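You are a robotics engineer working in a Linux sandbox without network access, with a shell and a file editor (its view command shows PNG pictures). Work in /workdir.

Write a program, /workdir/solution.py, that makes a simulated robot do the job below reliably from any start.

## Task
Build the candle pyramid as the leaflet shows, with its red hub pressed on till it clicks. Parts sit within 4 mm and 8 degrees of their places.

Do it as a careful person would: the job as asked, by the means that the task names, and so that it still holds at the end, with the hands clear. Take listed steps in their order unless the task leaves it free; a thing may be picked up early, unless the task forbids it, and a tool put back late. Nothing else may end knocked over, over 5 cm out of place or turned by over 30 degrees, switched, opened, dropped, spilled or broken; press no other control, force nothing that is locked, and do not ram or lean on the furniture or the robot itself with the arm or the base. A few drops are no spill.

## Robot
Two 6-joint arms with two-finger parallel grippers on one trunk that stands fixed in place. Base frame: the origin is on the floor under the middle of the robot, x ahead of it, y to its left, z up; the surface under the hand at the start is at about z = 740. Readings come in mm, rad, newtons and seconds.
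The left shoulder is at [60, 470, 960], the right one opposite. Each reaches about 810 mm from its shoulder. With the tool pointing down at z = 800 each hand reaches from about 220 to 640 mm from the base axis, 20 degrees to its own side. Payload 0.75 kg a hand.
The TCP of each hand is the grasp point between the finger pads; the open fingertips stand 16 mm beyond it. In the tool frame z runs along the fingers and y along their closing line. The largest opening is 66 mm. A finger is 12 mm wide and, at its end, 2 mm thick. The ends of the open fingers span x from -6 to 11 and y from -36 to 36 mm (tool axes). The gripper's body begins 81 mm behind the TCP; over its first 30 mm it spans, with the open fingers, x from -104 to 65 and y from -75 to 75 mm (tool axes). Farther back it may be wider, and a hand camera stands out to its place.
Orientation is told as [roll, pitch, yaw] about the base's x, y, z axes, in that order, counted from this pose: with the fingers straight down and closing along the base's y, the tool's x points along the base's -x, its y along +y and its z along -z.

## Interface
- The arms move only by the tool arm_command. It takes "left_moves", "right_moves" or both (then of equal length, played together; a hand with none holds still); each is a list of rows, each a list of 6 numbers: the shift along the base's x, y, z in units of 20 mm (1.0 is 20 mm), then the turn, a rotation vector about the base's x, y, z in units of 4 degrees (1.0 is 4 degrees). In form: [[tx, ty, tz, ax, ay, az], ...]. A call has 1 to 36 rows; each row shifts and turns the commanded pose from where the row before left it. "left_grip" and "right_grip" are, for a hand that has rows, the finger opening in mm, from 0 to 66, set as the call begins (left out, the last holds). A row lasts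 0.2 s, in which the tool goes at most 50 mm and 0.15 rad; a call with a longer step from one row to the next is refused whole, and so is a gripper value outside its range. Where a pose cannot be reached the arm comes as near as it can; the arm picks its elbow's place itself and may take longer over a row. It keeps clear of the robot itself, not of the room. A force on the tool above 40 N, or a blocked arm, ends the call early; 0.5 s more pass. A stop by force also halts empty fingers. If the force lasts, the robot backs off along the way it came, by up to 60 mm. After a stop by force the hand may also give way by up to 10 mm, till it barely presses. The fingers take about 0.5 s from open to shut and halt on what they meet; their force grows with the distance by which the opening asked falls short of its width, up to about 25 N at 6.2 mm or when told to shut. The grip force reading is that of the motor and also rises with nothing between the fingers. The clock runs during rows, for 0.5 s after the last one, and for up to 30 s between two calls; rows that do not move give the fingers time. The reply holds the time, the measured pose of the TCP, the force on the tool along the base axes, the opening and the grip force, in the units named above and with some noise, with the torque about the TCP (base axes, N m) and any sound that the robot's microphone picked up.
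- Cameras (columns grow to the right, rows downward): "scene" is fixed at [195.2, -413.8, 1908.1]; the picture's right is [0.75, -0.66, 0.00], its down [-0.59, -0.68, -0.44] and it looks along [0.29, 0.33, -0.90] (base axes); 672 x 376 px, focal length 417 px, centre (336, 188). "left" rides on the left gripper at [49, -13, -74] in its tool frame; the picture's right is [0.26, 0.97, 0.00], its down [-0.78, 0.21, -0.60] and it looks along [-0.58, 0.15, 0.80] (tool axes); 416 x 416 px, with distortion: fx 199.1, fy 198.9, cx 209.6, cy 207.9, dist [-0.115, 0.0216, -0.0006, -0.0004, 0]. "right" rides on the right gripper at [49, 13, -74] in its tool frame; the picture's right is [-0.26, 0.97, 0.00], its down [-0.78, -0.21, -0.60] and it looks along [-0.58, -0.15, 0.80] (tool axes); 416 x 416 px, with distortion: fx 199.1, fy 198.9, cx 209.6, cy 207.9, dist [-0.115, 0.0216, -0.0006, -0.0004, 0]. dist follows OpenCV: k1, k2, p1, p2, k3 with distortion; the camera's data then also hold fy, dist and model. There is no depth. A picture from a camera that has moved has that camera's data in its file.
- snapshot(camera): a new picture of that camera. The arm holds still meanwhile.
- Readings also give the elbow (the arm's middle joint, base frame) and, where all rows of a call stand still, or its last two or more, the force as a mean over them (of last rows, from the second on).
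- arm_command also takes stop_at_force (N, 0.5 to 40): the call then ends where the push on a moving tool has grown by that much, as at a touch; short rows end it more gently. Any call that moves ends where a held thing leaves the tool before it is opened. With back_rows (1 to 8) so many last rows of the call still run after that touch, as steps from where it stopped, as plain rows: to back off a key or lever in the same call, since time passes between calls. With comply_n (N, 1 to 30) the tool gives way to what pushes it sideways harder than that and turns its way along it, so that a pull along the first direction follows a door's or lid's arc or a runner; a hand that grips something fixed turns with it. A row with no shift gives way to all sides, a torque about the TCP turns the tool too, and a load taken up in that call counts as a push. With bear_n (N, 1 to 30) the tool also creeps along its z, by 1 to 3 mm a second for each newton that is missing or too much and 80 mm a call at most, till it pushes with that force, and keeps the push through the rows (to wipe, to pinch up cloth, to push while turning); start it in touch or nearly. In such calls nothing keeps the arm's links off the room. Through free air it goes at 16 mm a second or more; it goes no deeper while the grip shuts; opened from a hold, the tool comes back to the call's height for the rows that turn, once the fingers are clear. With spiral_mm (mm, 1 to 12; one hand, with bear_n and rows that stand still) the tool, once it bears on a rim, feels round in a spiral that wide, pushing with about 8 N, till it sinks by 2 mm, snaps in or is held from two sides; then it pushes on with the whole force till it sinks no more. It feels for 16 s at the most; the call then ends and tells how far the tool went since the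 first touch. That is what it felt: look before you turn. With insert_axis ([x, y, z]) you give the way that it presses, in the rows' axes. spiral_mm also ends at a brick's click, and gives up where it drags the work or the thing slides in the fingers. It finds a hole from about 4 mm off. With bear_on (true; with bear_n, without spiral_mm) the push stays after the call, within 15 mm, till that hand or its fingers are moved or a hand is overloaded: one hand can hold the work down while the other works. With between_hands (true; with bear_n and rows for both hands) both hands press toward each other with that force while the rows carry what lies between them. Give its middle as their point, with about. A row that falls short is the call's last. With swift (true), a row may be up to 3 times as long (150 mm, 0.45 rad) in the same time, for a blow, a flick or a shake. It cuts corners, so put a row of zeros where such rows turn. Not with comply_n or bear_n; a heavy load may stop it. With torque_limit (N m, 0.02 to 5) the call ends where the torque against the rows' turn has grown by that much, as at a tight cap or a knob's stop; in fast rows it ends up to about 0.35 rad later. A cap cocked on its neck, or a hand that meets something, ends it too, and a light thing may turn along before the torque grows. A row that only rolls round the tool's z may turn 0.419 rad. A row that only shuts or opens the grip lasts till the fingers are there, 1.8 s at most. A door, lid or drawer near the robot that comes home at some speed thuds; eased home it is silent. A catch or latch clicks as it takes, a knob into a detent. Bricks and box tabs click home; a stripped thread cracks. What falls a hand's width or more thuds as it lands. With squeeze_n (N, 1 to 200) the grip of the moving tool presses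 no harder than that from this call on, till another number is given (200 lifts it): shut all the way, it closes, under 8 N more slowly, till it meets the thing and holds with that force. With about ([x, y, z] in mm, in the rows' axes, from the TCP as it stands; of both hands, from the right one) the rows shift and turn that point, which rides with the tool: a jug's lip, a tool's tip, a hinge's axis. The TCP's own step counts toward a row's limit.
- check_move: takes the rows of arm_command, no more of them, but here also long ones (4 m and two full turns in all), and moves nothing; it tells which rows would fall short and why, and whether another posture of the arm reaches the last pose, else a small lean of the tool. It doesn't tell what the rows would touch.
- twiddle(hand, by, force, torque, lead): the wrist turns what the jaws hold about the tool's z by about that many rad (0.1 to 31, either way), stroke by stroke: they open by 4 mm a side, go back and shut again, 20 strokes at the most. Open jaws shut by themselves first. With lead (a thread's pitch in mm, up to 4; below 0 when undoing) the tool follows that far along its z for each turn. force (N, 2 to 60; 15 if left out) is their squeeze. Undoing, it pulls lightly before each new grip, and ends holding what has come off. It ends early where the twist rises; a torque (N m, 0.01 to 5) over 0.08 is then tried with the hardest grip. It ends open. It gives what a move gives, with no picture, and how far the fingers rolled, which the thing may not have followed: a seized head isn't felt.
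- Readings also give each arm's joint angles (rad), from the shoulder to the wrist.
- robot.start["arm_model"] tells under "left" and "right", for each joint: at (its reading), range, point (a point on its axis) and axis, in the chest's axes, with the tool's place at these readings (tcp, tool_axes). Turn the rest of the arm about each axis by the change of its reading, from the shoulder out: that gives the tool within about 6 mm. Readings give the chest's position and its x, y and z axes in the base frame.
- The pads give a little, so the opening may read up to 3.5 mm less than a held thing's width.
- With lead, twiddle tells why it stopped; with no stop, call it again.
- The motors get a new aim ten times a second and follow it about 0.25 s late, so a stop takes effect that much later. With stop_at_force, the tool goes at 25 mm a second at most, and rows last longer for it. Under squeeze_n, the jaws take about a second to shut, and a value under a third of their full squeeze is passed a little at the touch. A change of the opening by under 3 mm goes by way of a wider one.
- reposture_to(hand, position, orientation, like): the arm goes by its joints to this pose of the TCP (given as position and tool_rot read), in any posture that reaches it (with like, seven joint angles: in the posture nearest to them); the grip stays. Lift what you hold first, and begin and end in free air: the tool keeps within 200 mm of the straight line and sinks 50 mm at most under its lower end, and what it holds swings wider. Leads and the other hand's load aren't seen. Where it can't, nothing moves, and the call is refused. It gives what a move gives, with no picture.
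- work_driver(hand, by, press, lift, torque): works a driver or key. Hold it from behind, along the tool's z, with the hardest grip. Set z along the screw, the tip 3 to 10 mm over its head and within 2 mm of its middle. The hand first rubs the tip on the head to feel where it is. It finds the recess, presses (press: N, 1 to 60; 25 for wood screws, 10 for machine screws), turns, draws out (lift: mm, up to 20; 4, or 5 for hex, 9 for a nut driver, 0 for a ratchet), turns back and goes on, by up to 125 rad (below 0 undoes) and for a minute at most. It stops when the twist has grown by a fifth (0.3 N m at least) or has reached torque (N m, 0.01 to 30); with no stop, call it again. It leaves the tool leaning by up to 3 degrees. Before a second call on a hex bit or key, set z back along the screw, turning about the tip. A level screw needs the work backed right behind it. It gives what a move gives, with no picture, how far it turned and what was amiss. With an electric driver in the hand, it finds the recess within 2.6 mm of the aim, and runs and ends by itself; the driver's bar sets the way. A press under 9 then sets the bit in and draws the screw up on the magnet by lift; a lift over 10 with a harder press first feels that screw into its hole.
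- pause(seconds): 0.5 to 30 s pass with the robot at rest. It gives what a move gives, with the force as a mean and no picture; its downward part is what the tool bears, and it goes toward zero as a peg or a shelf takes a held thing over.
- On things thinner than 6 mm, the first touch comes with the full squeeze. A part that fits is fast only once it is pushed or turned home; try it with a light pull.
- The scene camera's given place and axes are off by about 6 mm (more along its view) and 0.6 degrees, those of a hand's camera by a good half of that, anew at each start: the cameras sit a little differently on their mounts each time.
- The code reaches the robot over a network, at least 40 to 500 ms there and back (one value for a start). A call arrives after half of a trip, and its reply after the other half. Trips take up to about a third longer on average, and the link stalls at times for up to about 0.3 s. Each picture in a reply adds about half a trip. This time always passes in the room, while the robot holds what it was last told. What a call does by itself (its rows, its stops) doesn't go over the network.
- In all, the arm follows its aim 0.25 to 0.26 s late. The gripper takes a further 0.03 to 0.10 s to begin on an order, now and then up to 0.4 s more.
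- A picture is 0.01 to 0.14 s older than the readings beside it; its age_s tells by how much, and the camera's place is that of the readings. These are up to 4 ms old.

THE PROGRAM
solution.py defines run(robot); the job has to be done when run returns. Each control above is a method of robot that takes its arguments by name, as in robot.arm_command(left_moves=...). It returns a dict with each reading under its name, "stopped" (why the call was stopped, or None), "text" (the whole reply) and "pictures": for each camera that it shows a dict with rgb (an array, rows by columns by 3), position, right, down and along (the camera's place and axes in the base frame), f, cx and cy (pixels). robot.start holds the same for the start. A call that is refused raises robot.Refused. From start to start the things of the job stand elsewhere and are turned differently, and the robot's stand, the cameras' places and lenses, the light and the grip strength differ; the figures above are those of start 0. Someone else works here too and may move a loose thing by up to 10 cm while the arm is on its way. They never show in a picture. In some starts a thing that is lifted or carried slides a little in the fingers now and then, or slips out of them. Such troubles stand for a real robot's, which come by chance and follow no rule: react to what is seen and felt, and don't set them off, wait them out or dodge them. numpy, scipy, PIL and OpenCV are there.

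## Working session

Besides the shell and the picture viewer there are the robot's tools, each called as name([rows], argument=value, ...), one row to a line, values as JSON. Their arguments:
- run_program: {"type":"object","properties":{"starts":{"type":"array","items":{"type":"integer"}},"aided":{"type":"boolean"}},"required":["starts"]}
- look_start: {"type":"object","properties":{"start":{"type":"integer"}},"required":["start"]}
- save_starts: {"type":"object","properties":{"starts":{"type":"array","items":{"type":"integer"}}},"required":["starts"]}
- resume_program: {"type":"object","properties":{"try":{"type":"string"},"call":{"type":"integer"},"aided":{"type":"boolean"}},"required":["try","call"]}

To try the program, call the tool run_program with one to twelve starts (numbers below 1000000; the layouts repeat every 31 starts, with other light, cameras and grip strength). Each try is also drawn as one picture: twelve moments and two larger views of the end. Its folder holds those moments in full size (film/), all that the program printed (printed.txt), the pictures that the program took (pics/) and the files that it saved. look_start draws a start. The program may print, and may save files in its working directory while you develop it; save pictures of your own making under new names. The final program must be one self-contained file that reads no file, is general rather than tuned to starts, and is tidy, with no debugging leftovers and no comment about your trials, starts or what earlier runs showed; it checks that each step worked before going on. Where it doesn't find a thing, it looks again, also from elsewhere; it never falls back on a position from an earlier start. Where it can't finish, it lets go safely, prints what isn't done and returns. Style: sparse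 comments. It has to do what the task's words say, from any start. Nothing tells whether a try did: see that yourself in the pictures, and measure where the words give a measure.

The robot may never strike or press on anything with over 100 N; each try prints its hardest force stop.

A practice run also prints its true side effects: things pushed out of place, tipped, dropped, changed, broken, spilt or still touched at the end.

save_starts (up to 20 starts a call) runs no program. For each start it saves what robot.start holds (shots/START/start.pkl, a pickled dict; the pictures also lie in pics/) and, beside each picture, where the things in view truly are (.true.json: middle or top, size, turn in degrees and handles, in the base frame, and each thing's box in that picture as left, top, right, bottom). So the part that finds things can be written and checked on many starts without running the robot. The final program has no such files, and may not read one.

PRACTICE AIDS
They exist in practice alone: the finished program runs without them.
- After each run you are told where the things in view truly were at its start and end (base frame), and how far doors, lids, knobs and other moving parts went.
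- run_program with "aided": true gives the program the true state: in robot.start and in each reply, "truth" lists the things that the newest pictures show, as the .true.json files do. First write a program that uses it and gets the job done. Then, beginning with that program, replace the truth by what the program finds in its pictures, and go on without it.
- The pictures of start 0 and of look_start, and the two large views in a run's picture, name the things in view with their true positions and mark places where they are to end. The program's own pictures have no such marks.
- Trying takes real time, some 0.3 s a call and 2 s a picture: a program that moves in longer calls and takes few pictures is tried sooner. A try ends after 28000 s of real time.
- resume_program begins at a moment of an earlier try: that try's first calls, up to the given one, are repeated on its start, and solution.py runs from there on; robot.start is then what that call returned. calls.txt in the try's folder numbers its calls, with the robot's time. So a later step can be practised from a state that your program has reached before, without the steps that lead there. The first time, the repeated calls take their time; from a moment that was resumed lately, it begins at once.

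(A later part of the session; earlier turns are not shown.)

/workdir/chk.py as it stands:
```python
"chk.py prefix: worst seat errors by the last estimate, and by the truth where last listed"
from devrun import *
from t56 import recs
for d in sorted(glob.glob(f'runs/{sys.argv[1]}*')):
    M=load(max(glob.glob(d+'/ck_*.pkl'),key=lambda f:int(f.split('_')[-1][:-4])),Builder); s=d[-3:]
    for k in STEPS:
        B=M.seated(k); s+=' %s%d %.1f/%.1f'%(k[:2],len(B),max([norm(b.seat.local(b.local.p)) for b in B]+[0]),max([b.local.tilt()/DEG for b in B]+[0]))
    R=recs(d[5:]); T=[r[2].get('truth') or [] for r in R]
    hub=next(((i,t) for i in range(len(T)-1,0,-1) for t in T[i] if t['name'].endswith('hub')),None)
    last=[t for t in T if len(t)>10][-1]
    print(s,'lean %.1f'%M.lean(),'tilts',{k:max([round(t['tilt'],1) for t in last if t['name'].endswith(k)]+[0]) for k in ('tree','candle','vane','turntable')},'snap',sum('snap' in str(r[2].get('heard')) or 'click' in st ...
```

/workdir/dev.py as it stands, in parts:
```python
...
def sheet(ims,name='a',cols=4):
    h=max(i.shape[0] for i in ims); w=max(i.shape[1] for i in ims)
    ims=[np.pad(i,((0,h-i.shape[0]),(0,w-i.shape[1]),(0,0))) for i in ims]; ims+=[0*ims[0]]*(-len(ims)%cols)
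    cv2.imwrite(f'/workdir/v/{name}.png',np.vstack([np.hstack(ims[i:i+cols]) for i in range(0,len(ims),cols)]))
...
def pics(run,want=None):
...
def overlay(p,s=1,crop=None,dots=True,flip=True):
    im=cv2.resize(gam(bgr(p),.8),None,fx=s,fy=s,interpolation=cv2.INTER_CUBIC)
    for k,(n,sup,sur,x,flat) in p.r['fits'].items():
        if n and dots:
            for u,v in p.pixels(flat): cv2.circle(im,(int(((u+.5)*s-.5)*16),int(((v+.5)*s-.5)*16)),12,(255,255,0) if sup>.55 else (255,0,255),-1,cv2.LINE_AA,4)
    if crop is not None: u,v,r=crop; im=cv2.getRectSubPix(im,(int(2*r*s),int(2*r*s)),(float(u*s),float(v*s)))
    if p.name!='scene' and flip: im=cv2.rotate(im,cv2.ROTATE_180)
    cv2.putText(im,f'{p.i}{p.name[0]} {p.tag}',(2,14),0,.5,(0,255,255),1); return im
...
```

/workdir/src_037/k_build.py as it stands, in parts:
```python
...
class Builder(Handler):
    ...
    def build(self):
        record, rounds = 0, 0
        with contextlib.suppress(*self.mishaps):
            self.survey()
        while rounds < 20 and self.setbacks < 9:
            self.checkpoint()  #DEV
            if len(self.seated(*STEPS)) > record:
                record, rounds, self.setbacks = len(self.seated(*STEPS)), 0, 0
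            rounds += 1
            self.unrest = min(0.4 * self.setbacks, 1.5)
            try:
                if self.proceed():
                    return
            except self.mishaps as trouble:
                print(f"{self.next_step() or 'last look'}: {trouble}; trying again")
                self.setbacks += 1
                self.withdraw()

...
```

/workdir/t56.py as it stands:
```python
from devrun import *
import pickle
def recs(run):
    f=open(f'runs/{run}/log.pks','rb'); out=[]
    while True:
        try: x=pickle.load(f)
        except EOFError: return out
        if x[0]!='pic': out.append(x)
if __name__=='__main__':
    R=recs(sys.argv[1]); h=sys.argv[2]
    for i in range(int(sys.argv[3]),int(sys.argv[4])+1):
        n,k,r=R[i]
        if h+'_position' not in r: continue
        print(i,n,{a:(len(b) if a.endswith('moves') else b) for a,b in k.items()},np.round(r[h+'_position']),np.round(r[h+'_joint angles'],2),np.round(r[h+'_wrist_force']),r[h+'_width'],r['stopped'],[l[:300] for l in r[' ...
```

run_program(starts=[376,383,386,388,389,391,395,396,397,399,401,402], aided=true)

```text
start 376: the program ran to its end; ended at 1445 s after 890 calls; force stops 0; side effects: none; picture: runs/037_start376/film.png
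truly, at the start (base frame, mm): pyramid base middle [468.0, -200.0, 760.0], turned -90.0 degrees; turntable middle [484.0, -661.0, 844.0], turned -109.0 degrees; little fir tree middle [310.0, 286.0, 772.0], turned 73.0 degrees; pyramid candle middle [299.0, 132.0, 782.0], turned -95.0 degrees; little fir tree middle [278.0, -268.0, 772.0], turned -30.0 degrees; pyramid candle middle [295.0, 87.0, 782.0], turned -95.0 degrees; little fir tree middle [400.0, -54.0, 772.0], turned 25.0 degrees; pyramid candle middle [291.0, 42.0, 782.0], turned -95.0 degrees; turned pillar middle [546.0, -362.0, 841.0], turned -85.0 degrees; turned pillar middle [550.0, -407.0, 841.0], turned -85.0 degrees; turned pillar middle [553.0, -452.0, 841.0], turned -85.0 degrees; three-armed yoke middle [376.0, -446.0, 745.0], turned 119.0 degrees; pyramid vane middle [411.0, 320.0, 747.0], turned 21.0 degrees; pyramid vane middle [686.0, 187.0, 747.0], turned 59.0 degrees; pyramid vane middle [600.0, 83.0, 747.0], turned -5.0 degrees; pyramid vane middle [385.0, 66.0, 747.0], turned 61.0 degrees
truly, at the end (base frame, mm): pyramid base middle [411.0, -182.0, 760.0], turned -78.0 degrees; turntable middle [412.0, -181.0, 864.0], turned -30.0 degrees; little fir tree middle [395.0, -151.0, 821.0], turned 172.0 degrees; pyramid candle middle [436.0, -107.0, 801.0], turned -61.0 degrees; little fir tree middle [446.0, -181.0, 821.0], turned -55.0 degrees; pyramid candle middle [464.0, -241.0, 801.0], turned -94.0 degrees; little fir tree middle [394.0, -210.0, 821.0], turned 165.0 degrees; pyramid candle middle [334.0, -197.0, 801.0], turned 165.0 degrees; turned pillar middle [389.0, -248.0, 835.0], turned -46.0 degrees; turned pillar middle [365.0, -129.0, 835.0], turned -125.0 degrees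; turned pillar middle [480.0, -168.0, 835.0], turned 7.0 degrees; three-armed yoke middle [428.0, -178.0, 915.0], turned -78.0 degrees; pyramid vane middle [476.0, -145.0, 981.0], turned 29.0 degrees; pyramid vane middle [411.0, -254.0, 982.0], turned -91.0 degrees; pyramid vane middle [349.0, -143.0, 982.0], turned 149.0 degrees; pyramid vane middle [413.0, -108.0, 981.0], turned 89.0 degrees

start 383: the program ran to its end; ended at 1134 s after 612 calls; force stops 0; side effects: none; picture: runs/037_start383/film.png
truly, at the start (base frame, mm): pyramid base middle [489.0, -61.0, 760.0], turned -90.0 degrees; turntable middle [676.0, -440.0, 835.0], turned -10.0 degrees; little fir tree middle [311.0, -60.0, 772.0], turned -80.0 degrees; pyramid candle middle [271.0, 323.0, 782.0], turned -89.0 degrees; little fir tree middle [642.0, 421.0, 772.0], turned -47.0 degrees; pyramid candle middle [271.0, 278.0, 782.0], turned -89.0 degrees; little fir tree middle [346.0, 127.0, 772.0], turned -46.0 degrees; pyramid candle middle [272.0, 233.0, 782.0], turned -89.0 degrees; turned pillar middle [583.0, -238.0, 841.0], turned -96.0 degrees; turned pillar middle [579.0, -283.0, 841.0], turned -96.0 degrees; turned pillar middle [574.0, -328.0, 841.0], turned -96.0 degrees; three-armed yoke middle [406.0, -321.0, 745.0], turned -130.0 degrees; pyramid vane middle [347.0, 341.0, 747.0], turned 81.0 degrees; pyramid vane middle [498.0, 460.0, 747.0], turned 174.0 degrees; pyramid vane middle [524.0, 238.0, 765.0], turned 2.0 degrees; pyramid vane middle [656.0, 45.0, 747.0], turned 69.0 degrees
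truly, at the end (base frame, mm): pyramid base middle [489.0, -61.0, 760.0], turned -90.0 degrees; turntable middle [488.0, -61.0, 864.0], turned 143.0 degrees; little fir tree middle [502.0, -92.0, 821.0], turned -22.0 degrees; pyramid candle middle [528.0, 7.0, 801.0], turned -50.0 degrees; little fir tree middle [508.0, -34.0, 821.0], turned -76.0 degrees; little fir tree middle [455.0, -57.0, 821.0], turned 53.0 degrees; pyramid candle middle [529.0, -129.0, 801.0], turned -107.0 degrees; turned pillar middle [454.0, -122.0, 835.0], turned -61.0 degrees; turned pillar middle [453.0, -1.0, 835.0], turned -128.0 degrees; turned pillar middle [558.0, -61.0, 835.0], turned -70.0 degrees; three-armed yoke middle [481.0, -76.0, 915.0], turned 150.0 degrees; pyramid vane middle [347.0, 341.0, 747.0], turned 81.0 degrees; pyramid vane middle [498.0, 460.0, 747.0], turned 174.0 degrees; pyramid vane middle [523.0, 240.0, 764.0], turned 1.0 degrees; pyramid vane middle [486.0, -399.0, 747.0], turned 71.0 degrees; pyramid vane middle [489.0, 407.0, 747.0], turned 9.0 degrees

start 386: the program ran to its end; ended at 1715 s after 877 calls; force stops 0; side effects: none; picture: runs/037_start386/film.png
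truly, at the start (base frame, mm): pyramid base middle [417.0, -94.0, 760.0], turned -91.0 degrees; turntable middle [308.0, -504.0, 844.0], turned 22.0 degrees; little fir tree middle [346.0, 232.0, 772.0], turned -166.0 degrees; pyramid candle middle [219.0, 283.0, 782.0], turned -86.0 degrees; little fir tree middle [240.0, -137.0, 772.0], turned -177.0 degrees; pyramid candle middle [223.0, 238.0, 782.0], turned -86.0 degrees; little fir tree middle [499.0, 49.0, 772.0], turned 35.0 degrees; pyramid candle middle [226.0, 193.0, 782.0], turned -86.0 degrees; turned pillar middle [488.0, -290.0, 841.0], turned -90.0 degrees; turned pillar middle [488.0, -335.0, 841.0], turned -90.0 degrees; turned pillar middle [488.0, -380.0, 841.0], turned -90.0 degrees; three-armed yoke middle [320.0, -318.0, 745.0], turned 9.0 degrees; pyramid vane middle [591.0, 367.0, 747.0], turned 0.0 degrees; pyramid vane middle [458.0, 265.0, 765.0], turned 0.0 degrees; pyramid vane middle [310.0, 325.0, 747.0], turned 74.0 degrees; pyramid vane middle [458.0, 165.0, 765.0], turned 0.0 degrees
truly, at the end (base frame, mm): pyramid base middle [417.0, -95.0, 760.0], turned -91.0 degrees; turntable middle [418.0, -95.0, 864.0], turned 120.0 degrees; little fir tree middle [388.0, -77.0, 821.0], turned -53.0 degrees; pyramid candle middle [338.0, -93.0, 801.0], turned 24.0 degrees; little fir tree middle [448.0, -78.0, 821.0], turned -121.0 degrees; pyramid candle middle [459.0, -27.0, 801.0], turned -17.0 degrees; little fir tree middle [417.0, -129.0, 821.0], turned 145.0 degrees; pyramid candle middle [456.0, -164.0, 801.0], turned -124.0 degrees; turned pillar middle [381.0, -154.0, 835.0], turned -67.0 degrees; turned pillar middle [487.0, -96.0, 835.0], turned -48.0 degrees; turned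 pillar middle [383.0, -33.0, 835.0], turned -155.0 degrees; three-armed yoke middle [409.0, -109.0, 915.0], turned 149.0 degrees; pyramid vane middle [355.0, -56.0, 982.0], turned 148.0 degrees; pyramid vane middle [353.0, -129.0, 982.0], turned -152.0 degrees; pyramid vane middle [415.0, -168.0, 982.0], turned -92.0 degrees; pyramid vane middle [480.0, -133.0, 981.0], turned -32.0 degrees

start 388: the program ran to its end; ended at 1213 s after 647 calls; force stops 0; side effects: none; picture: runs/037_start388/film.png
truly, at the start (base frame, mm): pyramid base middle [412.0, -68.0, 760.0], turned -83.0 degrees; turntable middle [608.0, -413.0, 844.0], turned 159.0 degrees; little fir tree middle [254.0, 208.0, 777.0], turned -78.0 degrees; pyramid candle middle [224.0, 350.0, 782.0], turned -78.0 degrees; little fir tree middle [257.0, 25.0, 772.0], turned -121.0 degrees; pyramid candle middle [233.0, 306.0, 782.0], turned -78.0 degrees; little fir tree middle [578.0, 23.0, 772.0], turned -107.0 degrees; pyramid candle middle [243.0, 262.0, 782.0], turned -78.0 degrees; turned pillar middle [476.0, -234.0, 841.0], turned -90.0 degrees; turned pillar middle [476.0, -279.0, 841.0], turned -90.0 degrees; turned pillar middle [476.0, -324.0, 841.0], turned -90.0 degrees; three-armed yoke middle [308.0, -290.0, 745.0], turned -168.0 degrees; pyramid vane middle [292.0, 469.0, 747.0], turned 123.0 degrees; pyramid vane middle [444.0, 439.0, 747.0], turned 102.0 degrees; pyramid vane middle [524.0, 293.0, 747.0], turned -110.0 degrees; pyramid vane middle [359.0, 199.0, 747.0], turned 73.0 degrees
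truly, at the end (base frame, mm): pyramid base middle [411.0, -69.0, 760.0], turned -83.0 degrees; turntable middle [411.0, -69.0, 864.0], turned -122.0 degrees; little fir tree middle [382.0, -51.0, 821.0], turned 27.0 degrees; pyramid candle middle [459.0, -131.0, 801.0], turned 152.0 degrees; little fir tree middle [410.0, -103.0, 821.0], turned -100.0 degrees; pyramid candle middle [442.0, 4.0, 801.0], turned -18.0 degrees; little fir tree middle [441.0, -53.0, 821.0], turned -170.0 degrees; pyramid candle middle [237.0, 227.0, 759.0], turned -11.0 degrees; turned pillar middle [384.0, -133.0, 835.0], turned -51.0 degrees; turned pillar middle [480.0, -60.0, 835.0], turned -63.0 degrees; turned pillar middle [369.0, -13.0, 835.0], turned 178.0 degrees; three-armed yoke middle [404.0, -84.0, 915.0], turned 157.0 degrees; pyramid vane middle [292.0, 469.0, 747.0], turned 123.0 degrees; pyramid vane middle [444.0, 439.0, 747.0], turned 102.0 degrees; pyramid vane middle [349.0, 466.0, 747.0], turned -47.0 degrees; pyramid vane middle [359.0, 199.0, 747.0], turned 73.0 degrees

start 389: the program ran to its end; ended at 2008 s after 1107 calls; force stops 0; side effects: none; picture: runs/037_start389/film.png
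truly, at the start (base frame, mm): pyramid base middle [571.0, -88.0, 760.0], turned 1.0 degrees; turntable middle [433.0, -465.0, 844.0], turned 5.0 degrees; little fir tree middle [333.0, 359.0, 772.0], turned 88.0 degrees; pyramid candle middle [289.0, 350.0, 782.0], turned -90.0 degrees; little fir tree middle [268.0, 6.0, 772.0], turned -176.0 degrees; pyramid candle middle [289.0, 305.0, 782.0], turned -90.0 degrees; little fir tree middle [389.0, 282.0, 772.0], turned 90.0 degrees; pyramid candle middle [289.0, 260.0, 782.0], turned -90.0 degrees; turned pillar middle [568.0, -298.0, 841.0], turned -98.0 degrees; turned pillar middle [562.0, -342.0, 841.0], turned -98.0 degrees; turned pillar middle [556.0, -387.0, 841.0], turned -98.0 degrees; three-armed yoke middle [317.0, -310.0, 745.0], turned -89.0 degrees; pyramid vane middle [441.0, 435.0, 747.0], turned -130.0 degrees; pyramid vane middle [638.0, 101.0, 747.0], turned 72.0 degrees; pyramid vane middle [373.0, 25.0, 747.0], turned 79.0 degrees; pyramid vane middle [561.0, 169.0, 747.0], turned 67.0 degrees
truly, at the end (base frame, mm): pyramid base middle [488.0, -67.0, 760.0], turned 30.0 degrees; turntable middle [488.0, -67.0, 864.0], turned -24.0 degrees; little fir tree middle [467.0, -40.0, 821.0], turned 125.0 degrees; pyramid candle middle [409.0, -67.0, 801.0], turned -2.0 degrees; little fir tree middle [475.0, -98.0, 821.0], turned 92.0 degrees; little fir tree middle [521.0, -63.0, 821.0], turned -119.0 degrees; pyramid candle middle [528.0, -135.0, 801.0], turned -104.0 degrees; turned pillar middle [453.0, -128.0, 835.0], turned -84.0 degrees; turned pillar middle [452.0, -6.0, 835.0], turned -130.0 degrees; turned pillar middle [558.0, -66.0, 835.0], turned -79.0 degrees; three-armed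 yoke middle [479.0, -52.0, 915.0], turned 31.0 degrees; pyramid vane middle [462.0, 2.0, 981.0], turned 111.0 degrees; pyramid vane middle [534.0, -10.0, 981.0], turned 51.0 degrees; pyramid vane middle [560.0, -79.0, 982.0], turned -9.0 degrees; pyramid vane middle [513.0, -135.0, 982.0], turned -69.0 degrees; pyramid vane middle [442.0, -123.0, 982.0], turned -129.0 degrees

start 391: the program ran to its end; ended at 1310 s after 879 calls; force stops 0; side effects: none; picture: runs/037_start391/film.png
truly, at the start (base frame, mm): pyramid base middle [342.0, -96.0, 760.0], turned -89.0 degrees; turntable middle [579.0, -471.0, 844.0], turned 5.0 degrees; little fir tree middle [482.0, 432.0, 772.0], turned 88.0 degrees; pyramid candle middle [232.0, 322.0, 782.0], turned -89.0 degrees; little fir tree middle [619.0, 130.0, 772.0], turned 125.0 degrees; pyramid candle middle [233.0, 277.0, 782.0], turned -89.0 degrees; little fir tree middle [299.0, 87.0, 772.0], turned -92.0 degrees; pyramid candle middle [234.0, 232.0, 782.0], turned -89.0 degrees; turned pillar middle [438.0, -290.0, 841.0], turned -90.0 degrees; turned pillar middle [438.0, -335.0, 841.0], turned -90.0 degrees; turned pillar middle [438.0, -380.0, 841.0], turned -90.0 degrees; three-armed yoke middle [288.0, -306.0, 745.0], turned -31.0 degrees; pyramid vane middle [399.0, 323.0, 765.0], turned -1.0 degrees; pyramid vane middle [399.0, 273.0, 765.0], turned -1.0 degrees; pyramid vane middle [399.0, 223.0, 765.0], turned -1.0 degrees; pyramid vane middle [292.0, 435.0, 747.0], turned 60.0 degrees
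truly, at the end (base frame, mm): pyramid base middle [342.0, -96.0, 760.0], turned -89.0 degrees; turntable middle [342.0, -96.0, 864.0], turned -112.0 degrees; little fir tree middle [347.0, -130.0, 821.0], turned -140.0 degrees; pyramid candle middle [383.0, -164.0, 801.0], turned 111.0 degrees; little fir tree middle [311.0, -84.0, 821.0], turned -158.0 degrees; pyramid candle middle [264.0, -98.0, 801.0], turned 16.0 degrees; little fir tree middle [370.0, -76.0, 821.0], turned -95.0 degrees; pyramid candle middle [381.0, -27.0, 801.0], turned -55.0 degrees; turned pillar middle [308.0, -157.0, 835.0], turned -51.0 degrees; turned pillar middle [412.0, -95.0, 835.0], turned -57.0 degrees; turned pillar middle [306.0, -36.0, 835.0], turned -150.0 degrees; three-armed yoke middle [359.0, -96.0, 915.0], turned -89.0 degrees; pyramid vane middle [410.0, -124.0, 982.0], turned -22.0 degrees; pyramid vane middle [352.0, -169.0, 982.0], turned -82.0 degrees; pyramid vane middle [284.0, -141.0, 982.0], turned -142.0 degrees; pyramid vane middle [400.0, -51.0, 982.0], turned 38.0 degrees

start 395: the program ran to its end; ended at 1165 s after 801 calls; force stops 0; side effects: none; picture: runs/037_start395/film.png
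truly, at the start (base frame, mm): pyramid base middle [376.0, 3.0, 760.0], turned -91.0 degrees; turntable middle [590.0, -82.0, 844.0], turned 117.0 degrees; little fir tree middle [387.0, 404.0, 772.0], turned -76.0 degrees; pyramid candle middle [270.0, 417.0, 782.0], turned -84.0 degrees; little fir tree middle [383.0, 148.0, 772.0], turned -141.0 degrees; pyramid candle middle [274.0, 373.0, 782.0], turned -84.0 degrees; little fir tree middle [518.0, 23.0, 772.0], turned -45.0 degrees; pyramid candle middle [279.0, 328.0, 782.0], turned -84.0 degrees; turned pillar middle [569.0, -217.0, 841.0], turned -99.0 degrees; turned pillar middle [562.0, -261.0, 841.0], turned -99.0 degrees; turned pillar middle [554.0, -306.0, 841.0], turned -99.0 degrees; three-armed yoke middle [340.0, -215.0, 745.0], turned -95.0 degrees; pyramid vane middle [489.0, 447.0, 759.0], turned -150.0 degrees; pyramid vane middle [406.0, 267.0, 747.0], turned -94.0 degrees; pyramid vane middle [516.0, 297.0, 765.0], turned 1.0 degrees; pyramid vane middle [622.0, 176.0, 747.0], turned -23.0 degrees
truly, at the end (base frame, mm): pyramid base middle [376.0, 2.0, 760.0], turned -90.0 degrees; turntable middle [376.0, 2.0, 864.0], turned -138.0 degrees; little fir tree middle [366.0, -31.0, 821.0], turned -115.0 degrees; pyramid candle middle [416.0, 70.0, 801.0], turned -87.0 degrees; pyramid candle middle [415.0, -67.0, 801.0], turned 88.0 degrees; little fir tree middle [409.0, 9.0, 821.0], turned 27.0 degrees; pyramid candle middle [297.0, 2.0, 801.0], turned -6.0 degrees; turned pillar middle [341.0, -59.0, 835.0], turned -53.0 degrees; turned pillar middle [342.0, 62.0, 835.0], turned -129.0 degrees; turned pillar middle [446.0, 1.0, 835.0], turned -58.0 degrees; three-armed yoke middle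 [368.0, -13.0, 915.0], turned 150.0 degrees; pyramid vane middle [305.0, 20.0, 982.0], turned 165.0 degrees; pyramid vane middle [395.0, -69.0, 981.0], turned -75.0 degrees; pyramid vane middle [324.0, -50.0, 982.0], turned -135.0 degrees; pyramid vane middle [428.0, 54.0, 981.0], turned 45.0 degrees; pyramid vane middle [357.0, 72.0, 982.0], turned 105.0 degrees

start 396: the program ran to its end; ended at 1561 s after 906 calls; force stops 0; side effects: none; picture: runs/037_start396/film.png
truly, at the start (base frame, mm): pyramid base middle [423.0, 8.0, 760.0], turned 91.0 degrees; turntable middle [243.0, -417.0, 844.0], turned 12.0 degrees; little fir tree middle [598.0, 283.0, 772.0], turned 76.0 degrees; pyramid candle middle [208.0, 380.0, 782.0], turned -90.0 degrees; little fir tree middle [311.0, 369.0, 772.0], turned -58.0 degrees; pyramid candle middle [208.0, 335.0, 782.0], turned -90.0 degrees; little fir tree middle [275.0, 147.0, 772.0], turned -133.0 degrees; pyramid candle middle [209.0, 290.0, 782.0], turned -90.0 degrees; turned pillar middle [481.0, -200.0, 841.0], turned -79.0 degrees; turned pillar middle [490.0, -244.0, 841.0], turned -79.0 degrees; turned pillar middle [498.0, -288.0, 841.0], turned -79.0 degrees; three-armed yoke middle [260.0, -247.0, 745.0], turned 20.0 degrees; pyramid vane middle [498.0, 525.0, 747.0], turned 16.0 degrees; pyramid vane middle [419.0, 381.0, 765.0], turned 0.0 degrees; pyramid vane middle [419.0, 331.0, 765.0], turned 0.0 degrees; pyramid vane middle [290.0, 244.0, 747.0], turned -109.0 degrees
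truly, at the end (base frame, mm): pyramid base middle [421.0, -1.0, 760.0], turned 151.0 degrees; turntable middle [421.0, -1.0, 864.0], turned -47.0 degrees; little fir tree middle [413.0, 32.0, 821.0], turned 26.0 degrees; pyramid candle middle [342.0, -2.0, 801.0], turned 61.0 degrees; little fir tree middle [453.0, -10.0, 821.0], turned -99.0 degrees; pyramid candle middle [459.0, 68.0, 801.0], turned -34.0 degrees; little fir tree middle [396.0, -25.0, 821.0], turned -48.0 degrees; turned pillar middle [386.0, -62.0, 835.0], turned -58.0 degrees; turned pillar middle [490.0, 0.0, 835.0], turned -67.0 degrees; turned pillar middle [385.0, 59.0, 835.0], turned -137.0 degrees; three-armed yoke middle [437.0, -1.0, 915.0], turned -89.0 degrees; pyramid vane middle [486.0, 33.0, 982.0], turned 27.0 degrees; pyramid vane middle [424.0, 72.0, 981.0], turned 87.0 degrees; pyramid vane middle [359.0, 39.0, 981.0], turned 147.0 degrees; pyramid vane middle [483.0, -40.0, 982.0], turned -33.0 degrees; pyramid vane middle [418.0, -74.0, 982.0], turned -93.0 degrees

start 397: the program ran to its end; ended at 1823 s after 1088 calls; force stops 0; side effects: none; picture: runs/037_start397/film.png
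truly, at the start (base frame, mm): pyramid base middle [390.0, -141.0, 760.0], turned -82.0 degrees; turntable middle [428.0, -696.0, 835.0], turned 84.0 degrees; little fir tree middle [355.0, 375.0, 772.0], turned -66.0 degrees; pyramid candle middle [197.0, 269.0, 782.0], turned -90.0 degrees; little fir tree middle [270.0, 166.0, 772.0], turned -51.0 degrees; pyramid candle middle [196.0, 224.0, 782.0], turned -90.0 degrees; little fir tree middle [256.0, 22.0, 772.0], turned 136.0 degrees; pyramid candle middle [196.0, 179.0, 782.0], turned -90.0 degrees; turned pillar middle [432.0, -373.0, 841.0], turned -84.0 degrees; turned pillar middle [437.0, -418.0, 841.0], turned -84.0 degrees; turned pillar middle [442.0, -462.0, 841.0], turned -84.0 degrees; three-armed yoke middle [310.0, -352.0, 745.0], turned -89.0 degrees; pyramid vane middle [598.0, 257.0, 747.0], turned -122.0 degrees; pyramid vane middle [408.0, 215.0, 765.0], turned 0.0 degrees; pyramid vane middle [408.0, 165.0, 765.0], turned 0.0 degrees; pyramid vane middle [408.0, 115.0, 765.0], turned 0.0 degrees
truly, at the end (base frame, mm): pyramid base middle [337.0, -140.0, 760.0], turned -90.0 degrees; turntable middle [337.0, -141.0, 864.0], turned -173.0 degrees; little fir tree middle [368.0, -154.0, 821.0], turned -127.0 degrees; pyramid candle middle [377.0, -72.0, 801.0], turned -19.0 degrees; little fir tree middle [311.0, -161.0, 821.0], turned -112.0 degrees; pyramid candle middle [259.0, -141.0, 801.0], turned 72.0 degrees; little fir tree middle [333.0, -107.0, 821.0], turned 142.0 degrees; pyramid candle middle [377.0, -209.0, 801.0], turned 147.0 degrees; turned pillar middle [303.0, -201.0, 835.0], turned -33.0 degrees; turned pillar middle [408.0, -140.0, 835.0], turned -27.0 degrees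; turned pillar middle [303.0, -80.0, 835.0], turned -127.0 degrees; three-armed yoke middle [329.0, -126.0, 915.0], turned 30.0 degrees; pyramid vane middle [310.0, -73.0, 984.0], turned 112.0 degrees; pyramid vane middle [410.0, -152.0, 981.0], turned -8.0 degrees; pyramid vane middle [365.0, -209.0, 981.0], turned -68.0 degrees; pyramid vane middle [292.0, -199.0, 981.0], turned -128.0 degrees

start 399: the program ran to its end; ended at 1427 s after 913 calls; force stops 0; side effects: none; picture: runs/037_start399/film.png
truly, at the start (base frame, mm): pyramid base middle [425.0, -86.0, 760.0], turned -88.0 degrees; turntable middle [671.0, -472.0, 844.0], turned -52.0 degrees; little fir tree middle [337.0, 267.0, 772.0], turned 122.0 degrees; pyramid candle middle [260.0, 384.0, 782.0], turned -94.0 degrees; little fir tree middle [622.0, 307.0, 772.0], turned -160.0 degrees; pyramid candle middle [256.0, 339.0, 782.0], turned -94.0 degrees; little fir tree middle [260.0, -219.0, 772.0], turned -163.0 degrees; pyramid candle middle [253.0, 294.0, 782.0], turned -94.0 degrees; turned pillar middle [518.0, -241.0, 841.0], turned -83.0 degrees; turned pillar middle [523.0, -286.0, 841.0], turned -83.0 degrees; turned pillar middle [529.0, -331.0, 841.0], turned -83.0 degrees; three-armed yoke middle [343.0, -392.0, 745.0], turned -93.0 degrees; pyramid vane middle [573.0, 143.0, 747.0], turned -93.0 degrees; pyramid vane middle [444.0, 409.0, 756.0], turned 140.0 degrees; pyramid vane middle [456.0, 281.0, 765.0], turned 0.0 degrees; pyramid vane middle [456.0, 231.0, 765.0], turned 0.0 degrees
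truly, at the end (base frame, mm): pyramid base middle [425.0, -86.0, 760.0], turned -88.0 degrees; turntable middle [425.0, -86.0, 864.0], turned 156.0 degrees; little fir tree middle [391.0, -90.0, 821.0], turned 134.0 degrees; pyramid candle middle [467.0, -153.0, 801.0], turned 73.0 degrees; little fir tree middle [445.0, -114.0, 821.0], turned -24.0 degrees; pyramid candle middle [346.0, -90.0, 801.0], turned -2.0 degrees; pyramid candle middle [461.0, -17.0, 801.0], turned -47.0 degrees; turned pillar middle [393.0, -148.0, 835.0], turned -44.0 degrees; turned pillar middle [495.0, -83.0, 835.0], turned -79.0 degrees; turned pillar middle [387.0, -27.0, 835.0], turned -152.0 degrees; three-armed yoke middle [416.0, -71.0, 915.0], turned 32.0 degrees; pyramid vane middle [356.0, -112.0, 981.0], turned -159.0 degrees; pyramid vane middle [413.0, -159.0, 982.0], turned -99.0 degrees; pyramid vane middle [481.0, -132.0, 982.0], turned -39.0 degrees; pyramid vane middle [493.0, -60.0, 982.0], turned 21.0 degrees; pyramid vane middle [436.0, -14.0, 981.0], turned 81.0 degrees

start 401: the program ran to its end; ended at 1652 s after 995 calls; force stops 0; side effects: none; picture: runs/037_start401/film.png
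truly, at the start (base frame, mm): pyramid base middle [479.0, -108.0, 760.0], turned -95.0 degrees; turntable middle [629.0, -308.0, 844.0], turned 84.0 degrees; little fir tree middle [280.0, 74.0, 772.0], turned 43.0 degrees; pyramid candle middle [306.0, 358.0, 782.0], turned -91.0 degrees; little fir tree middle [376.0, 130.0, 772.0], turned -128.0 degrees; pyramid candle middle [305.0, 313.0, 782.0], turned -91.0 degrees; little fir tree middle [359.0, 35.0, 772.0], turned 119.0 degrees; pyramid candle middle [304.0, 268.0, 782.0], turned -91.0 degrees; turned pillar middle [522.0, -273.0, 841.0], turned -99.0 degrees; turned pillar middle [516.0, -317.0, 841.0], turned -99.0 degrees; turned pillar middle [509.0, -362.0, 841.0], turned -99.0 degrees; three-armed yoke middle [335.0, -338.0, 745.0], turned -99.0 degrees; pyramid vane middle [508.0, 421.0, 747.0], turned 162.0 degrees; pyramid vane middle [508.0, 265.0, 765.0], turned 0.0 degrees; pyramid vane middle [626.0, 317.0, 747.0], turned -76.0 degrees; pyramid vane middle [521.0, 173.0, 747.0], turned 74.0 degrees
truly, at the end (base frame, mm): pyramid base middle [359.0, -115.0, 760.0], turned -90.0 degrees; turntable middle [359.0, -115.0, 864.0], turned 88.0 degrees; little fir tree middle [393.0, -115.0, 821.0], turned 40.0 degrees; pyramid candle middle [398.0, -183.0, 801.0], turned 80.0 degrees; little fir tree middle [342.0, -85.0, 821.0], turned -139.0 degrees; pyramid candle middle [279.0, -115.0, 801.0], turned -9.0 degrees; little fir tree middle [341.0, -144.0, 821.0], turned 171.0 degrees; pyramid candle middle [398.0, -46.0, 801.0], turned -59.0 degrees; turned pillar middle [324.0, -176.0, 835.0], turned -63.0 degrees; turned pillar middle [429.0, -115.0, 835.0], turned -53.0 degrees;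 turned pillar middle [324.0, -55.0, 835.0], turned 170.0 degrees; three-armed yoke middle [351.0, -101.0, 915.0], turned 30.0 degrees; pyramid vane middle [288.0, -131.0, 982.0], turned -167.0 degrees; pyramid vane middle [431.0, -97.0, 981.0], turned 13.0 degrees; pyramid vane middle [410.0, -168.0, 981.0], turned -47.0 degrees; pyramid vane middle [309.0, -61.0, 982.0], turned 133.0 degrees

start 402: the program ran to its end; ended at 1394 s after 871 calls; force stops 0; side effects: none; picture: runs/037_start402/film.png
truly, at the start (base frame, mm): pyramid base middle [340.0, 42.0, 760.0], turned 1.0 degrees; turntable middle [529.0, -175.0, 844.0], turned -164.0 degrees; little fir tree middle [218.0, 542.0, 772.0], turned -26.0 degrees; pyramid candle middle [211.0, 458.0, 782.0], turned -91.0 degrees; little fir tree middle [288.0, 438.0, 772.0], turned 50.0 degrees; pyramid candle middle [210.0, 413.0, 782.0], turned -91.0 degrees; little fir tree middle [206.0, 213.0, 777.0], turned -91.0 degrees; pyramid candle middle [209.0, 368.0, 782.0], turned -91.0 degrees; turned pillar middle [405.0, -190.0, 841.0], turned -89.0 degrees; turned pillar middle [406.0, -235.0, 841.0], turned -89.0 degrees; turned pillar middle [407.0, -280.0, 841.0], turned -89.0 degrees; three-armed yoke middle [275.0, -182.0, 745.0], turned 89.0 degrees; pyramid vane middle [558.0, 334.0, 747.0], turned 41.0 degrees; pyramid vane middle [295.0, 306.0, 747.0], turned 65.0 degrees; pyramid vane middle [408.0, 365.0, 765.0], turned 0.0 degrees; pyramid vane middle [509.0, 141.0, 747.0], turned -107.0 degrees
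truly, at the end (base frame, mm): pyramid base middle [340.0, 42.0, 760.0], turned 1.0 degrees; turntable middle [340.0, 42.0, 864.0], turned -135.0 degrees; little fir tree middle [332.0, 9.0, 821.0], turned -140.0 degrees; pyramid candle middle [342.0, -38.0, 801.0], turned 150.0 degrees; pyramid candle middle [407.0, 83.0, 801.0], turned 8.0 degrees; little fir tree middle [317.0, 66.0, 821.0], turned -5.0 degrees; pyramid candle middle [271.0, 79.0, 801.0], turned 76.0 degrees; turned pillar middle [401.0, 8.0, 835.0], turned -100.0 degrees; turned pillar middle [280.0, 6.0, 835.0], turned -74.0 degrees; turned pillar middle [338.0, 112.0, 835.0], turned -151.0 degrees; three-armed yoke middle [339.0, 59.0, 915.0], turned 1.0 degrees; pyramid vane middle [378.0, 105.0, 982.0], turned 59.0 degrees; pyramid vane middle [303.0, -21.0, 982.0], turned -121.0 degrees; pyramid vane middle [304.0, 106.0, 981.0], turned 119.0 degrees; pyramid vane middle [413.0, 41.0, 982.0], turned -1.0 degrees; pyramid vane middle [267.0, 43.0, 981.0], turned 179.0 degrees
```

```bash
cd /workdir; python chk.py 037 2>&1 | cut -c1-250; for d in runs/037_*; do echo "$d: $(grep 'trying again\|Not in\|built\|Error' $d/out.txt | sed 's/; trying again//' | uniq -c | tr -s ' ' | tr '\n' ';' | cut -c1-500)"; done
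```

```text
376 tu1 0.4/0.5 tr3 0.9/0.5 pi3 0.9/0.2 yo1 1.0/0.1 ca3 0.8/0.3 hu1 0.5/0.1 va6 0.9/2.1 lean 1.1 tilts {'tree': 0, 'candle': 0, 'vane': 2, 'turntable': 0} snap 1 thud 0
383 tu1 0.6/0.2 tr3 2.7/0.5 pi3 1.0/0.5 yo1 0.5/0.2 ca2 1.2/0.2 hu0 0.0/0.0 va0 0.0/0.0 lean 454.2 tilts {'tree': 0, 'candle': 0, 'vane': 36, 'turntable': 0} snap 0 thud 1
386 tu1 0.5/0.2 tr3 0.5/0.4 pi3 1.0/0.3 yo1 0.9/0.1 ca3 1.1/0.4 hu1 1.0/0.3 va6 1.1/2.4 lean 0.2 tilts {'tree': 0, 'candle': 0, 'vane': 2, 'turntable': 0} snap 1 thud 0
388 tu1 0.6/0.1 tr3 0.7/0.3 pi3 0.7/0.1 yo1 1.1/0.1 ca2 1.0/0.4 hu0 0.0/0.0 va0 0.0/0.0 lean 392.1 tilts {'tree': 0, 'candle': 90, 'vane': 37, 'turntable': 0} snap 0 thud 0
389 tu1 0.4/0.2 tr3 0.5/0.4 pi3 0.8/0.2 yo1 0.9/0.2 ca3 1.1/0.3 hu1 1.2/0.5 va6 0.8/2.0 lean 0.6 tilts {'tree': 0, 'candle': 0, 'vane': 2, 'turntable': 0} snap 1 thud 0
391 tu1 0.5/0.2 tr3 0.6/0.3 pi3 0.7/0.2 yo1 1.3/0.1 ca3 0.9/0.4 hu1 0.7/0.4 va6 2.0/2.1 lean 0.7 tilts {'tree': 0, 'candle': 0, 'vane': 2, 'turntable': 0} snap 1 thud 0
395 tu1 0.7/0.2 tr3 0.5/0.4 pi3 0.9/0.2 yo1 1.1/0.0 ca3 0.9/0.5 hu1 0.9/0.3 va6 1.0/1.9 lean 0.4 tilts {'tree': 0, 'candle': 0, 'vane': 2, 'turntable': 0} snap 1 thud 0
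396 tu1 0.5/0.6 tr3 0.7/0.6 pi3 0.8/0.4 yo1 1.1/0.2 ca3 0.7/0.1 hu1 1.8/0.0 va6 1.0/3.1 lean 0.7 tilts {'tree': 0, 'candle': 0, 'vane': 2, 'turntable': 0} snap 1 thud 0
397 tu1 0.5/0.4 tr3 0.9/0.3 pi3 0.7/0.2 yo1 1.2/0.1 ca3 0.9/0.2 hu1 0.5/0.1 va6 3.2/5.0 lean 0.9 tilts {'tree': 0, 'candle': 0, 'vane': 2, 'turntable': 0} snap 1 thud 0
399 tu1 0.6/0.2 tr3 0.6/0.5 pi3 1.4/0.2 yo1 1.2/0.2 ca3 1.1/0.4 hu1 0.4/0.1 va6 1.0/2.0 lean 0.4 tilts {'tree': 0, 'candle': 0, 'vane': 2, 'turntable': 0} snap 1 thud 0
401 tu1 0.9/0.4 tr3 0.9/0.4 pi3 1.1/0.4 yo1 1.2/0.3 ca3 0.8/0.5 hu1 0.3/0.3 va6 0.8/1.9 lean 0.3 tilts {'tree': 0, 'candle': 0, 'vane': 2, 'turntable': 0} snap 1 thud 0
402 tu1 0.3/0.2 tr3 0.5/0.5 pi3 0.9/0.2 yo1 0.9/0.2 ca3 1.1/0.3 hu1 0.6/0.1 va6 0.7/1.9 lean 0.5 tilts {'tree': 0, 'candle': 0, 'vane': 2, 'turntable': 0} snap 1 thud 0
runs/037_start376:  1 turntable: the vane is not where it was; 1 The pyramid is built.;
runs/037_start383:  1 candle: the candle sticks in its rack; 1 candle: the candle is not where it was; 3 candle: not found; 1 Not in place: 1 x candle, 1 x hub, 6 x vane;
runs/037_start386:  1 candle: the candle sticks in its rack; 1 The pyramid is built.;
runs/037_start388:  1 candle: the candle sticks in its rack; 1 candle: the candle is not where it was; 7 candle: out of reach; 1 Not in place: 1 x candle, 1 x hub, 6 x vane;
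runs/037_start389:  1 vane: the rotor is out of reach; 2 vane: out of reach; 1 vane: no free way; 1 The pyramid is built.;
runs/037_start391:  1 vane: out of reach; 1 The pyramid is built.;
runs/037_start395:  1 The pyramid is built.;
runs/037_start396:  1 hub: the hub slipped out; 1 vane: the vane slipped out; 1 vane: out of reach; 1 The pyramid is built.;
runs/037_start397:  1 The pyramid is built.;
runs/037_start399:  1 turntable: the vane is not in the grip; 1 The pyramid is built.;
runs/037_start401:  1 vane: the place is out of reach; 1 vane: the vane slid in the fingers; 1 The pyramid is built.;
runs/037_start402:  1 turntable: the vane slid in the fingers; 1 candle: the candle sticks in its rack; 1 candle: the candle is not in the grip; 1 The pyramid is built.;
```

```bash
cd /workdir; grep -h " rise " runs/037_*/out.txt | awk '{print $3<10?"va":"pc", $NF}' | sort -k2 -n | awk '{printf "%s%s ", $1,$2}'; echo; for n in 383 386 388 402; do echo == $n; grep -B5 -A14 "sticks" runs/037_start$n/out.txt | cut -c1-200; done
```

```text
pc0.09 pc0.11 pc0.11 pc0.11 pc0.12 va0.13 va0.13 pc0.14 pc0.14 pc0.14 pc0.14 pc0.15 pc0.15 pc0.16 pc0.16 pc0.16 pc0.16 pc0.16 pc0.16 va0.17 pc0.18 pc0.18 va0.18 pc0.19 pc0.19 pc0.19 pc0.19 va0.19 pc0.2 pc0.2 pc0.2 pc0.2 va0.2 va0.21 pc0.22 pc0.22 pc0.22 va0.22 pc0.23 va0.23 pc0.24 pc0.24 pc0.24 pc0.25 pc0.25 va0.25 va0.26 va0.26 va0.26 va0.27 pc0.28 pc0.28 va0.28 va0.28 va0.28 va0.28 pc0.29 va0.3 pc0.31 va0.31 pc0.32 va0.32 pc0.33 pc0.33 pc0.33 va0.33 va0.33 pc0.34 va0.34 pc0.37 va0.37 pc0.39 pc0.4 pc0.4 pc0.41 pc0.43 pc0.47 pc0.48 pc0.49 pc0.5 pc0.54 pc0.58 pc0.62 pc0.63 pc0.68 pc0.74 pc0.75 pc0.76 pc0.79 pc0.79 pc0.79 pc0.8 pc0.83 pc0.89 pc1.11 pc1.11 pc1.35 pc1.44 
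== 383
497 take [269. 284. 745.] 0.04 grip [-3.  1. 46.] 30.0
505 at grip [ 0.44 -0.5   0.32 -0.01  0.03 -0.12]
507 closed 12.4 [ 0.47  0.27  0.61 -0.06  0.23  0.03]
510 lifted 12.4 [-0.54  0.37  0.31 -0.63 -0.33  0.23] rise 1.11
513 !! heard='thud'heard: thud 
candle: the candle sticks in its rack; trying again
== checkpoint 515 t=882 cpu 45
515 candle [(1.81, 'left', 0)]
515 take [269. 282. 745.] 0.19 grip [-5.  1. 47.] 45.0
517 lost candle [269. 282. 745.]
517 left discover 0.0s [] unsure ca-0.1
candle: the candle is not where it was; trying again
== checkpoint 519 t=886 cpu 45
522 scene discover 0.0s [] unsure ca-0.1
524 left discover 0.0s [] unsure ca-0.1
526 left discover 0.0s [] unsure ca-0.1
528 right discover 0.0s [] unsure ca-0.1
530 retraced turntable turntable [ 0.    0.    0.   -0.    0.02 13.  ] 43 0.53 0.71
530 left discover 0.0s [] unsure ca-0.1
532 right discover 0.0s [] unsure ca-0.1
== 386
494 candle [(0.92, 'left', 0)]
494 take [224. 238. 744.] 0.53 grip [-0. -5. 47.] 45.0
502 at grip [-0.53  0.2   0.65 -0.45 -0.12  2.03]
504 closed 12.6 [-1.32  0.57  0.41 -0.37  0.02  2.07]
507 lifted 12.6 [-1.42  0.14  2.96 -0.3  -3.12  0.11] rise 1.44
candle: the candle sticks in its rack; trying again
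== checkpoint 512 t=936 cpu 34
512 candle [(1.8, 'left', 0)]
512 take [227. 237. 744.] 0.18 grip [-1. -5. 47.] 45.0
518 at grip [ 0.21  0.22 -0.57 -0.35  0.07  1.31]
520 closed 12.5 [ 1.2   0.92  1.26 -0.22  0.05  1.22]
523 lifted 12.4 [ 0.2   0.35  1.36 -0.62 -0.27  0.33] rise 0.76
527 far [-4.4  2.  20.8] tilt [-0.5 -5.2] sig 0.3 Fz 1.2  e0.9 L:ca95/100 L:ca91/94 L:ba142/73,ca80/86 R:ba100/89,ca33/100 
532 over [ 0.6  0.9 17.6] tilt [-0.4 -0.3] sig 0.3 Fz -4.9  e5.2>5.6>2.4 L:ba129/68,ca82/89 R:ba102/91,ca34/100 
537 pushed [-0.9 -0.8  7. ] tilt [0.7 0.6] sig 0.5 Fz 3.3  e3.4>0.3 L:ba119/75,ca64/89 R:ba89/88,ca24/100 
540 pushed [ 0.1 -1.2  0.5] tilt [-0.7  0.6] sig 0.5 Fz 6.1  L:ba109/76,ca56/91 R:ba89/92,ca20/95 
545 sits candle after 1 [-0.68 -0.68 -0.65] 0.48 0.8
== checkpoint 545 t=989 cpu 35
545 hub [(0.78, 'right', 0)]
545 take [ 594. -374.  739.] 0.08 grip [-3.  1. 11.] 30.0
== 388
539 candle [(0.91, 'left', 0)]
539 take [251. 262. 745.] 0.16 grip [-0. -3. 46.] 30.0
549 at grip [-0.37 -0.08  0.4  -0.03  0.1   1.02]
551 closed 12.3 [ 0.9  -0.95  1.03  0.04 -0.19  0.8 ]
554 lifted 12.3 [ 0.11  0.4  -0.51 -0.59  0.14  0.3 ] rise 1.35
candle: the candle sticks in its rack; trying again
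== checkpoint 559 t=1046 cpu 34
559 candle [(1.67, 'left', 0)]
559 take [252. 259. 745.] 0.48 grip [-2. -4. 47.] 45.0
561 lost candle [252. 259. 745.]
561 left discover 0.2s [('candle', 24, 251, 263, 1.0)] unsure 
candle: the candle is not where it was; trying again
== checkpoint 563 t=1052 cpu 34
563 candle [(4.43, 'left', 0)]
563 take [340. -80. 763.] 0.13 grip [-2.  4. 47.] 45.0
576 at grip [-0.21 -0.6   0.31 -0.21  0.06  0.17]
578 closed 12.5 [-1.75  0.62 -2.2   0.44  0.16 -0.01]
581 lifted 12.5 [-1.64 -0.2  -0.73  0.08  0.46 -0.13]
586 far [ 4.1  1.7 27.5] tilt [-0.9 -0.3] sig 0.3 Fz 2.4 2>1.3 L:ca71/100 L:ca99/85 L:ba157/80,ca95/77 R:ba79/87,ca37/100 
589 over [-0.1  0.4 18.3] tilt [-0.2  0.1] sig 0.3 Fz 2.0  e0.4 L:ba157/82,ca94/85 R:ba77/90,ca35/100 
== 402
522 candle [(1.22, 'left', 0)]
522 take [217. 407. 744.] 1.89 grip [-5.  1. 47.] 45.0
532 at grip [ 0.32 -0.36  0.62 -0.08  0.43 -1.34]
534 closed 12.5 [ 0.72 -0.66  0.25 -0.1   0.43 -1.46]
537 lifted 12.5 [-0.57  0.65 -0.53 -0.5  -0.97 -0.51] rise 1.11
candle: the candle sticks in its rack; trying again
== checkpoint 542 t=854 cpu 37
542 candle [(1.8, 'left', 0)]
542 take [216. 410. 744.] 1.05 grip [-2.  4. 47.] 45.0
548 at grip [ 0.1   0.62  0.5  -0.33  0.11 -0.15]
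550 closed 0.0 [ 1.34  0.85  1.45 -0.12 -0.16 -0.11]
552 lost candle [216. 410. 744.]
candle: the candle is not in the grip; trying again
== checkpoint 554 t=868 cpu 37
557 scene discover 0.0s [] unsure ca-0.1
559 left discover 0.1s [('candle', 24, 221, 381, 1.0)] unsure 
559 candle [(2.96, 'left', 0)]
559 take [221. 381. 756.] 97.39 grip [ 7.  0. 50.] 75.0
568 at grip [ 1.16  0.48  0.64  0.4  -0.3  -0.05]
571 closed 12.3 [ 1.39  0.29 -0.29  0.08 -0.17  0.19]
```

```bash
cd /workdir; cat > t97.py <<'E'
from devrun import *
ims=[]
for n,j in ((383,510),(386,507),(388,554),(402,537)):
    P=pics(f'037_start{n}',lambda i,r:j-8<=i<=j)
    ims+=[cv2.resize(overlay(p,1,dots=False),(330,330),interpolation=cv2.INTER_AREA) for p in P[-2:]]
sheet(ims)
E
python t97.py
```

```text
(no output)
```

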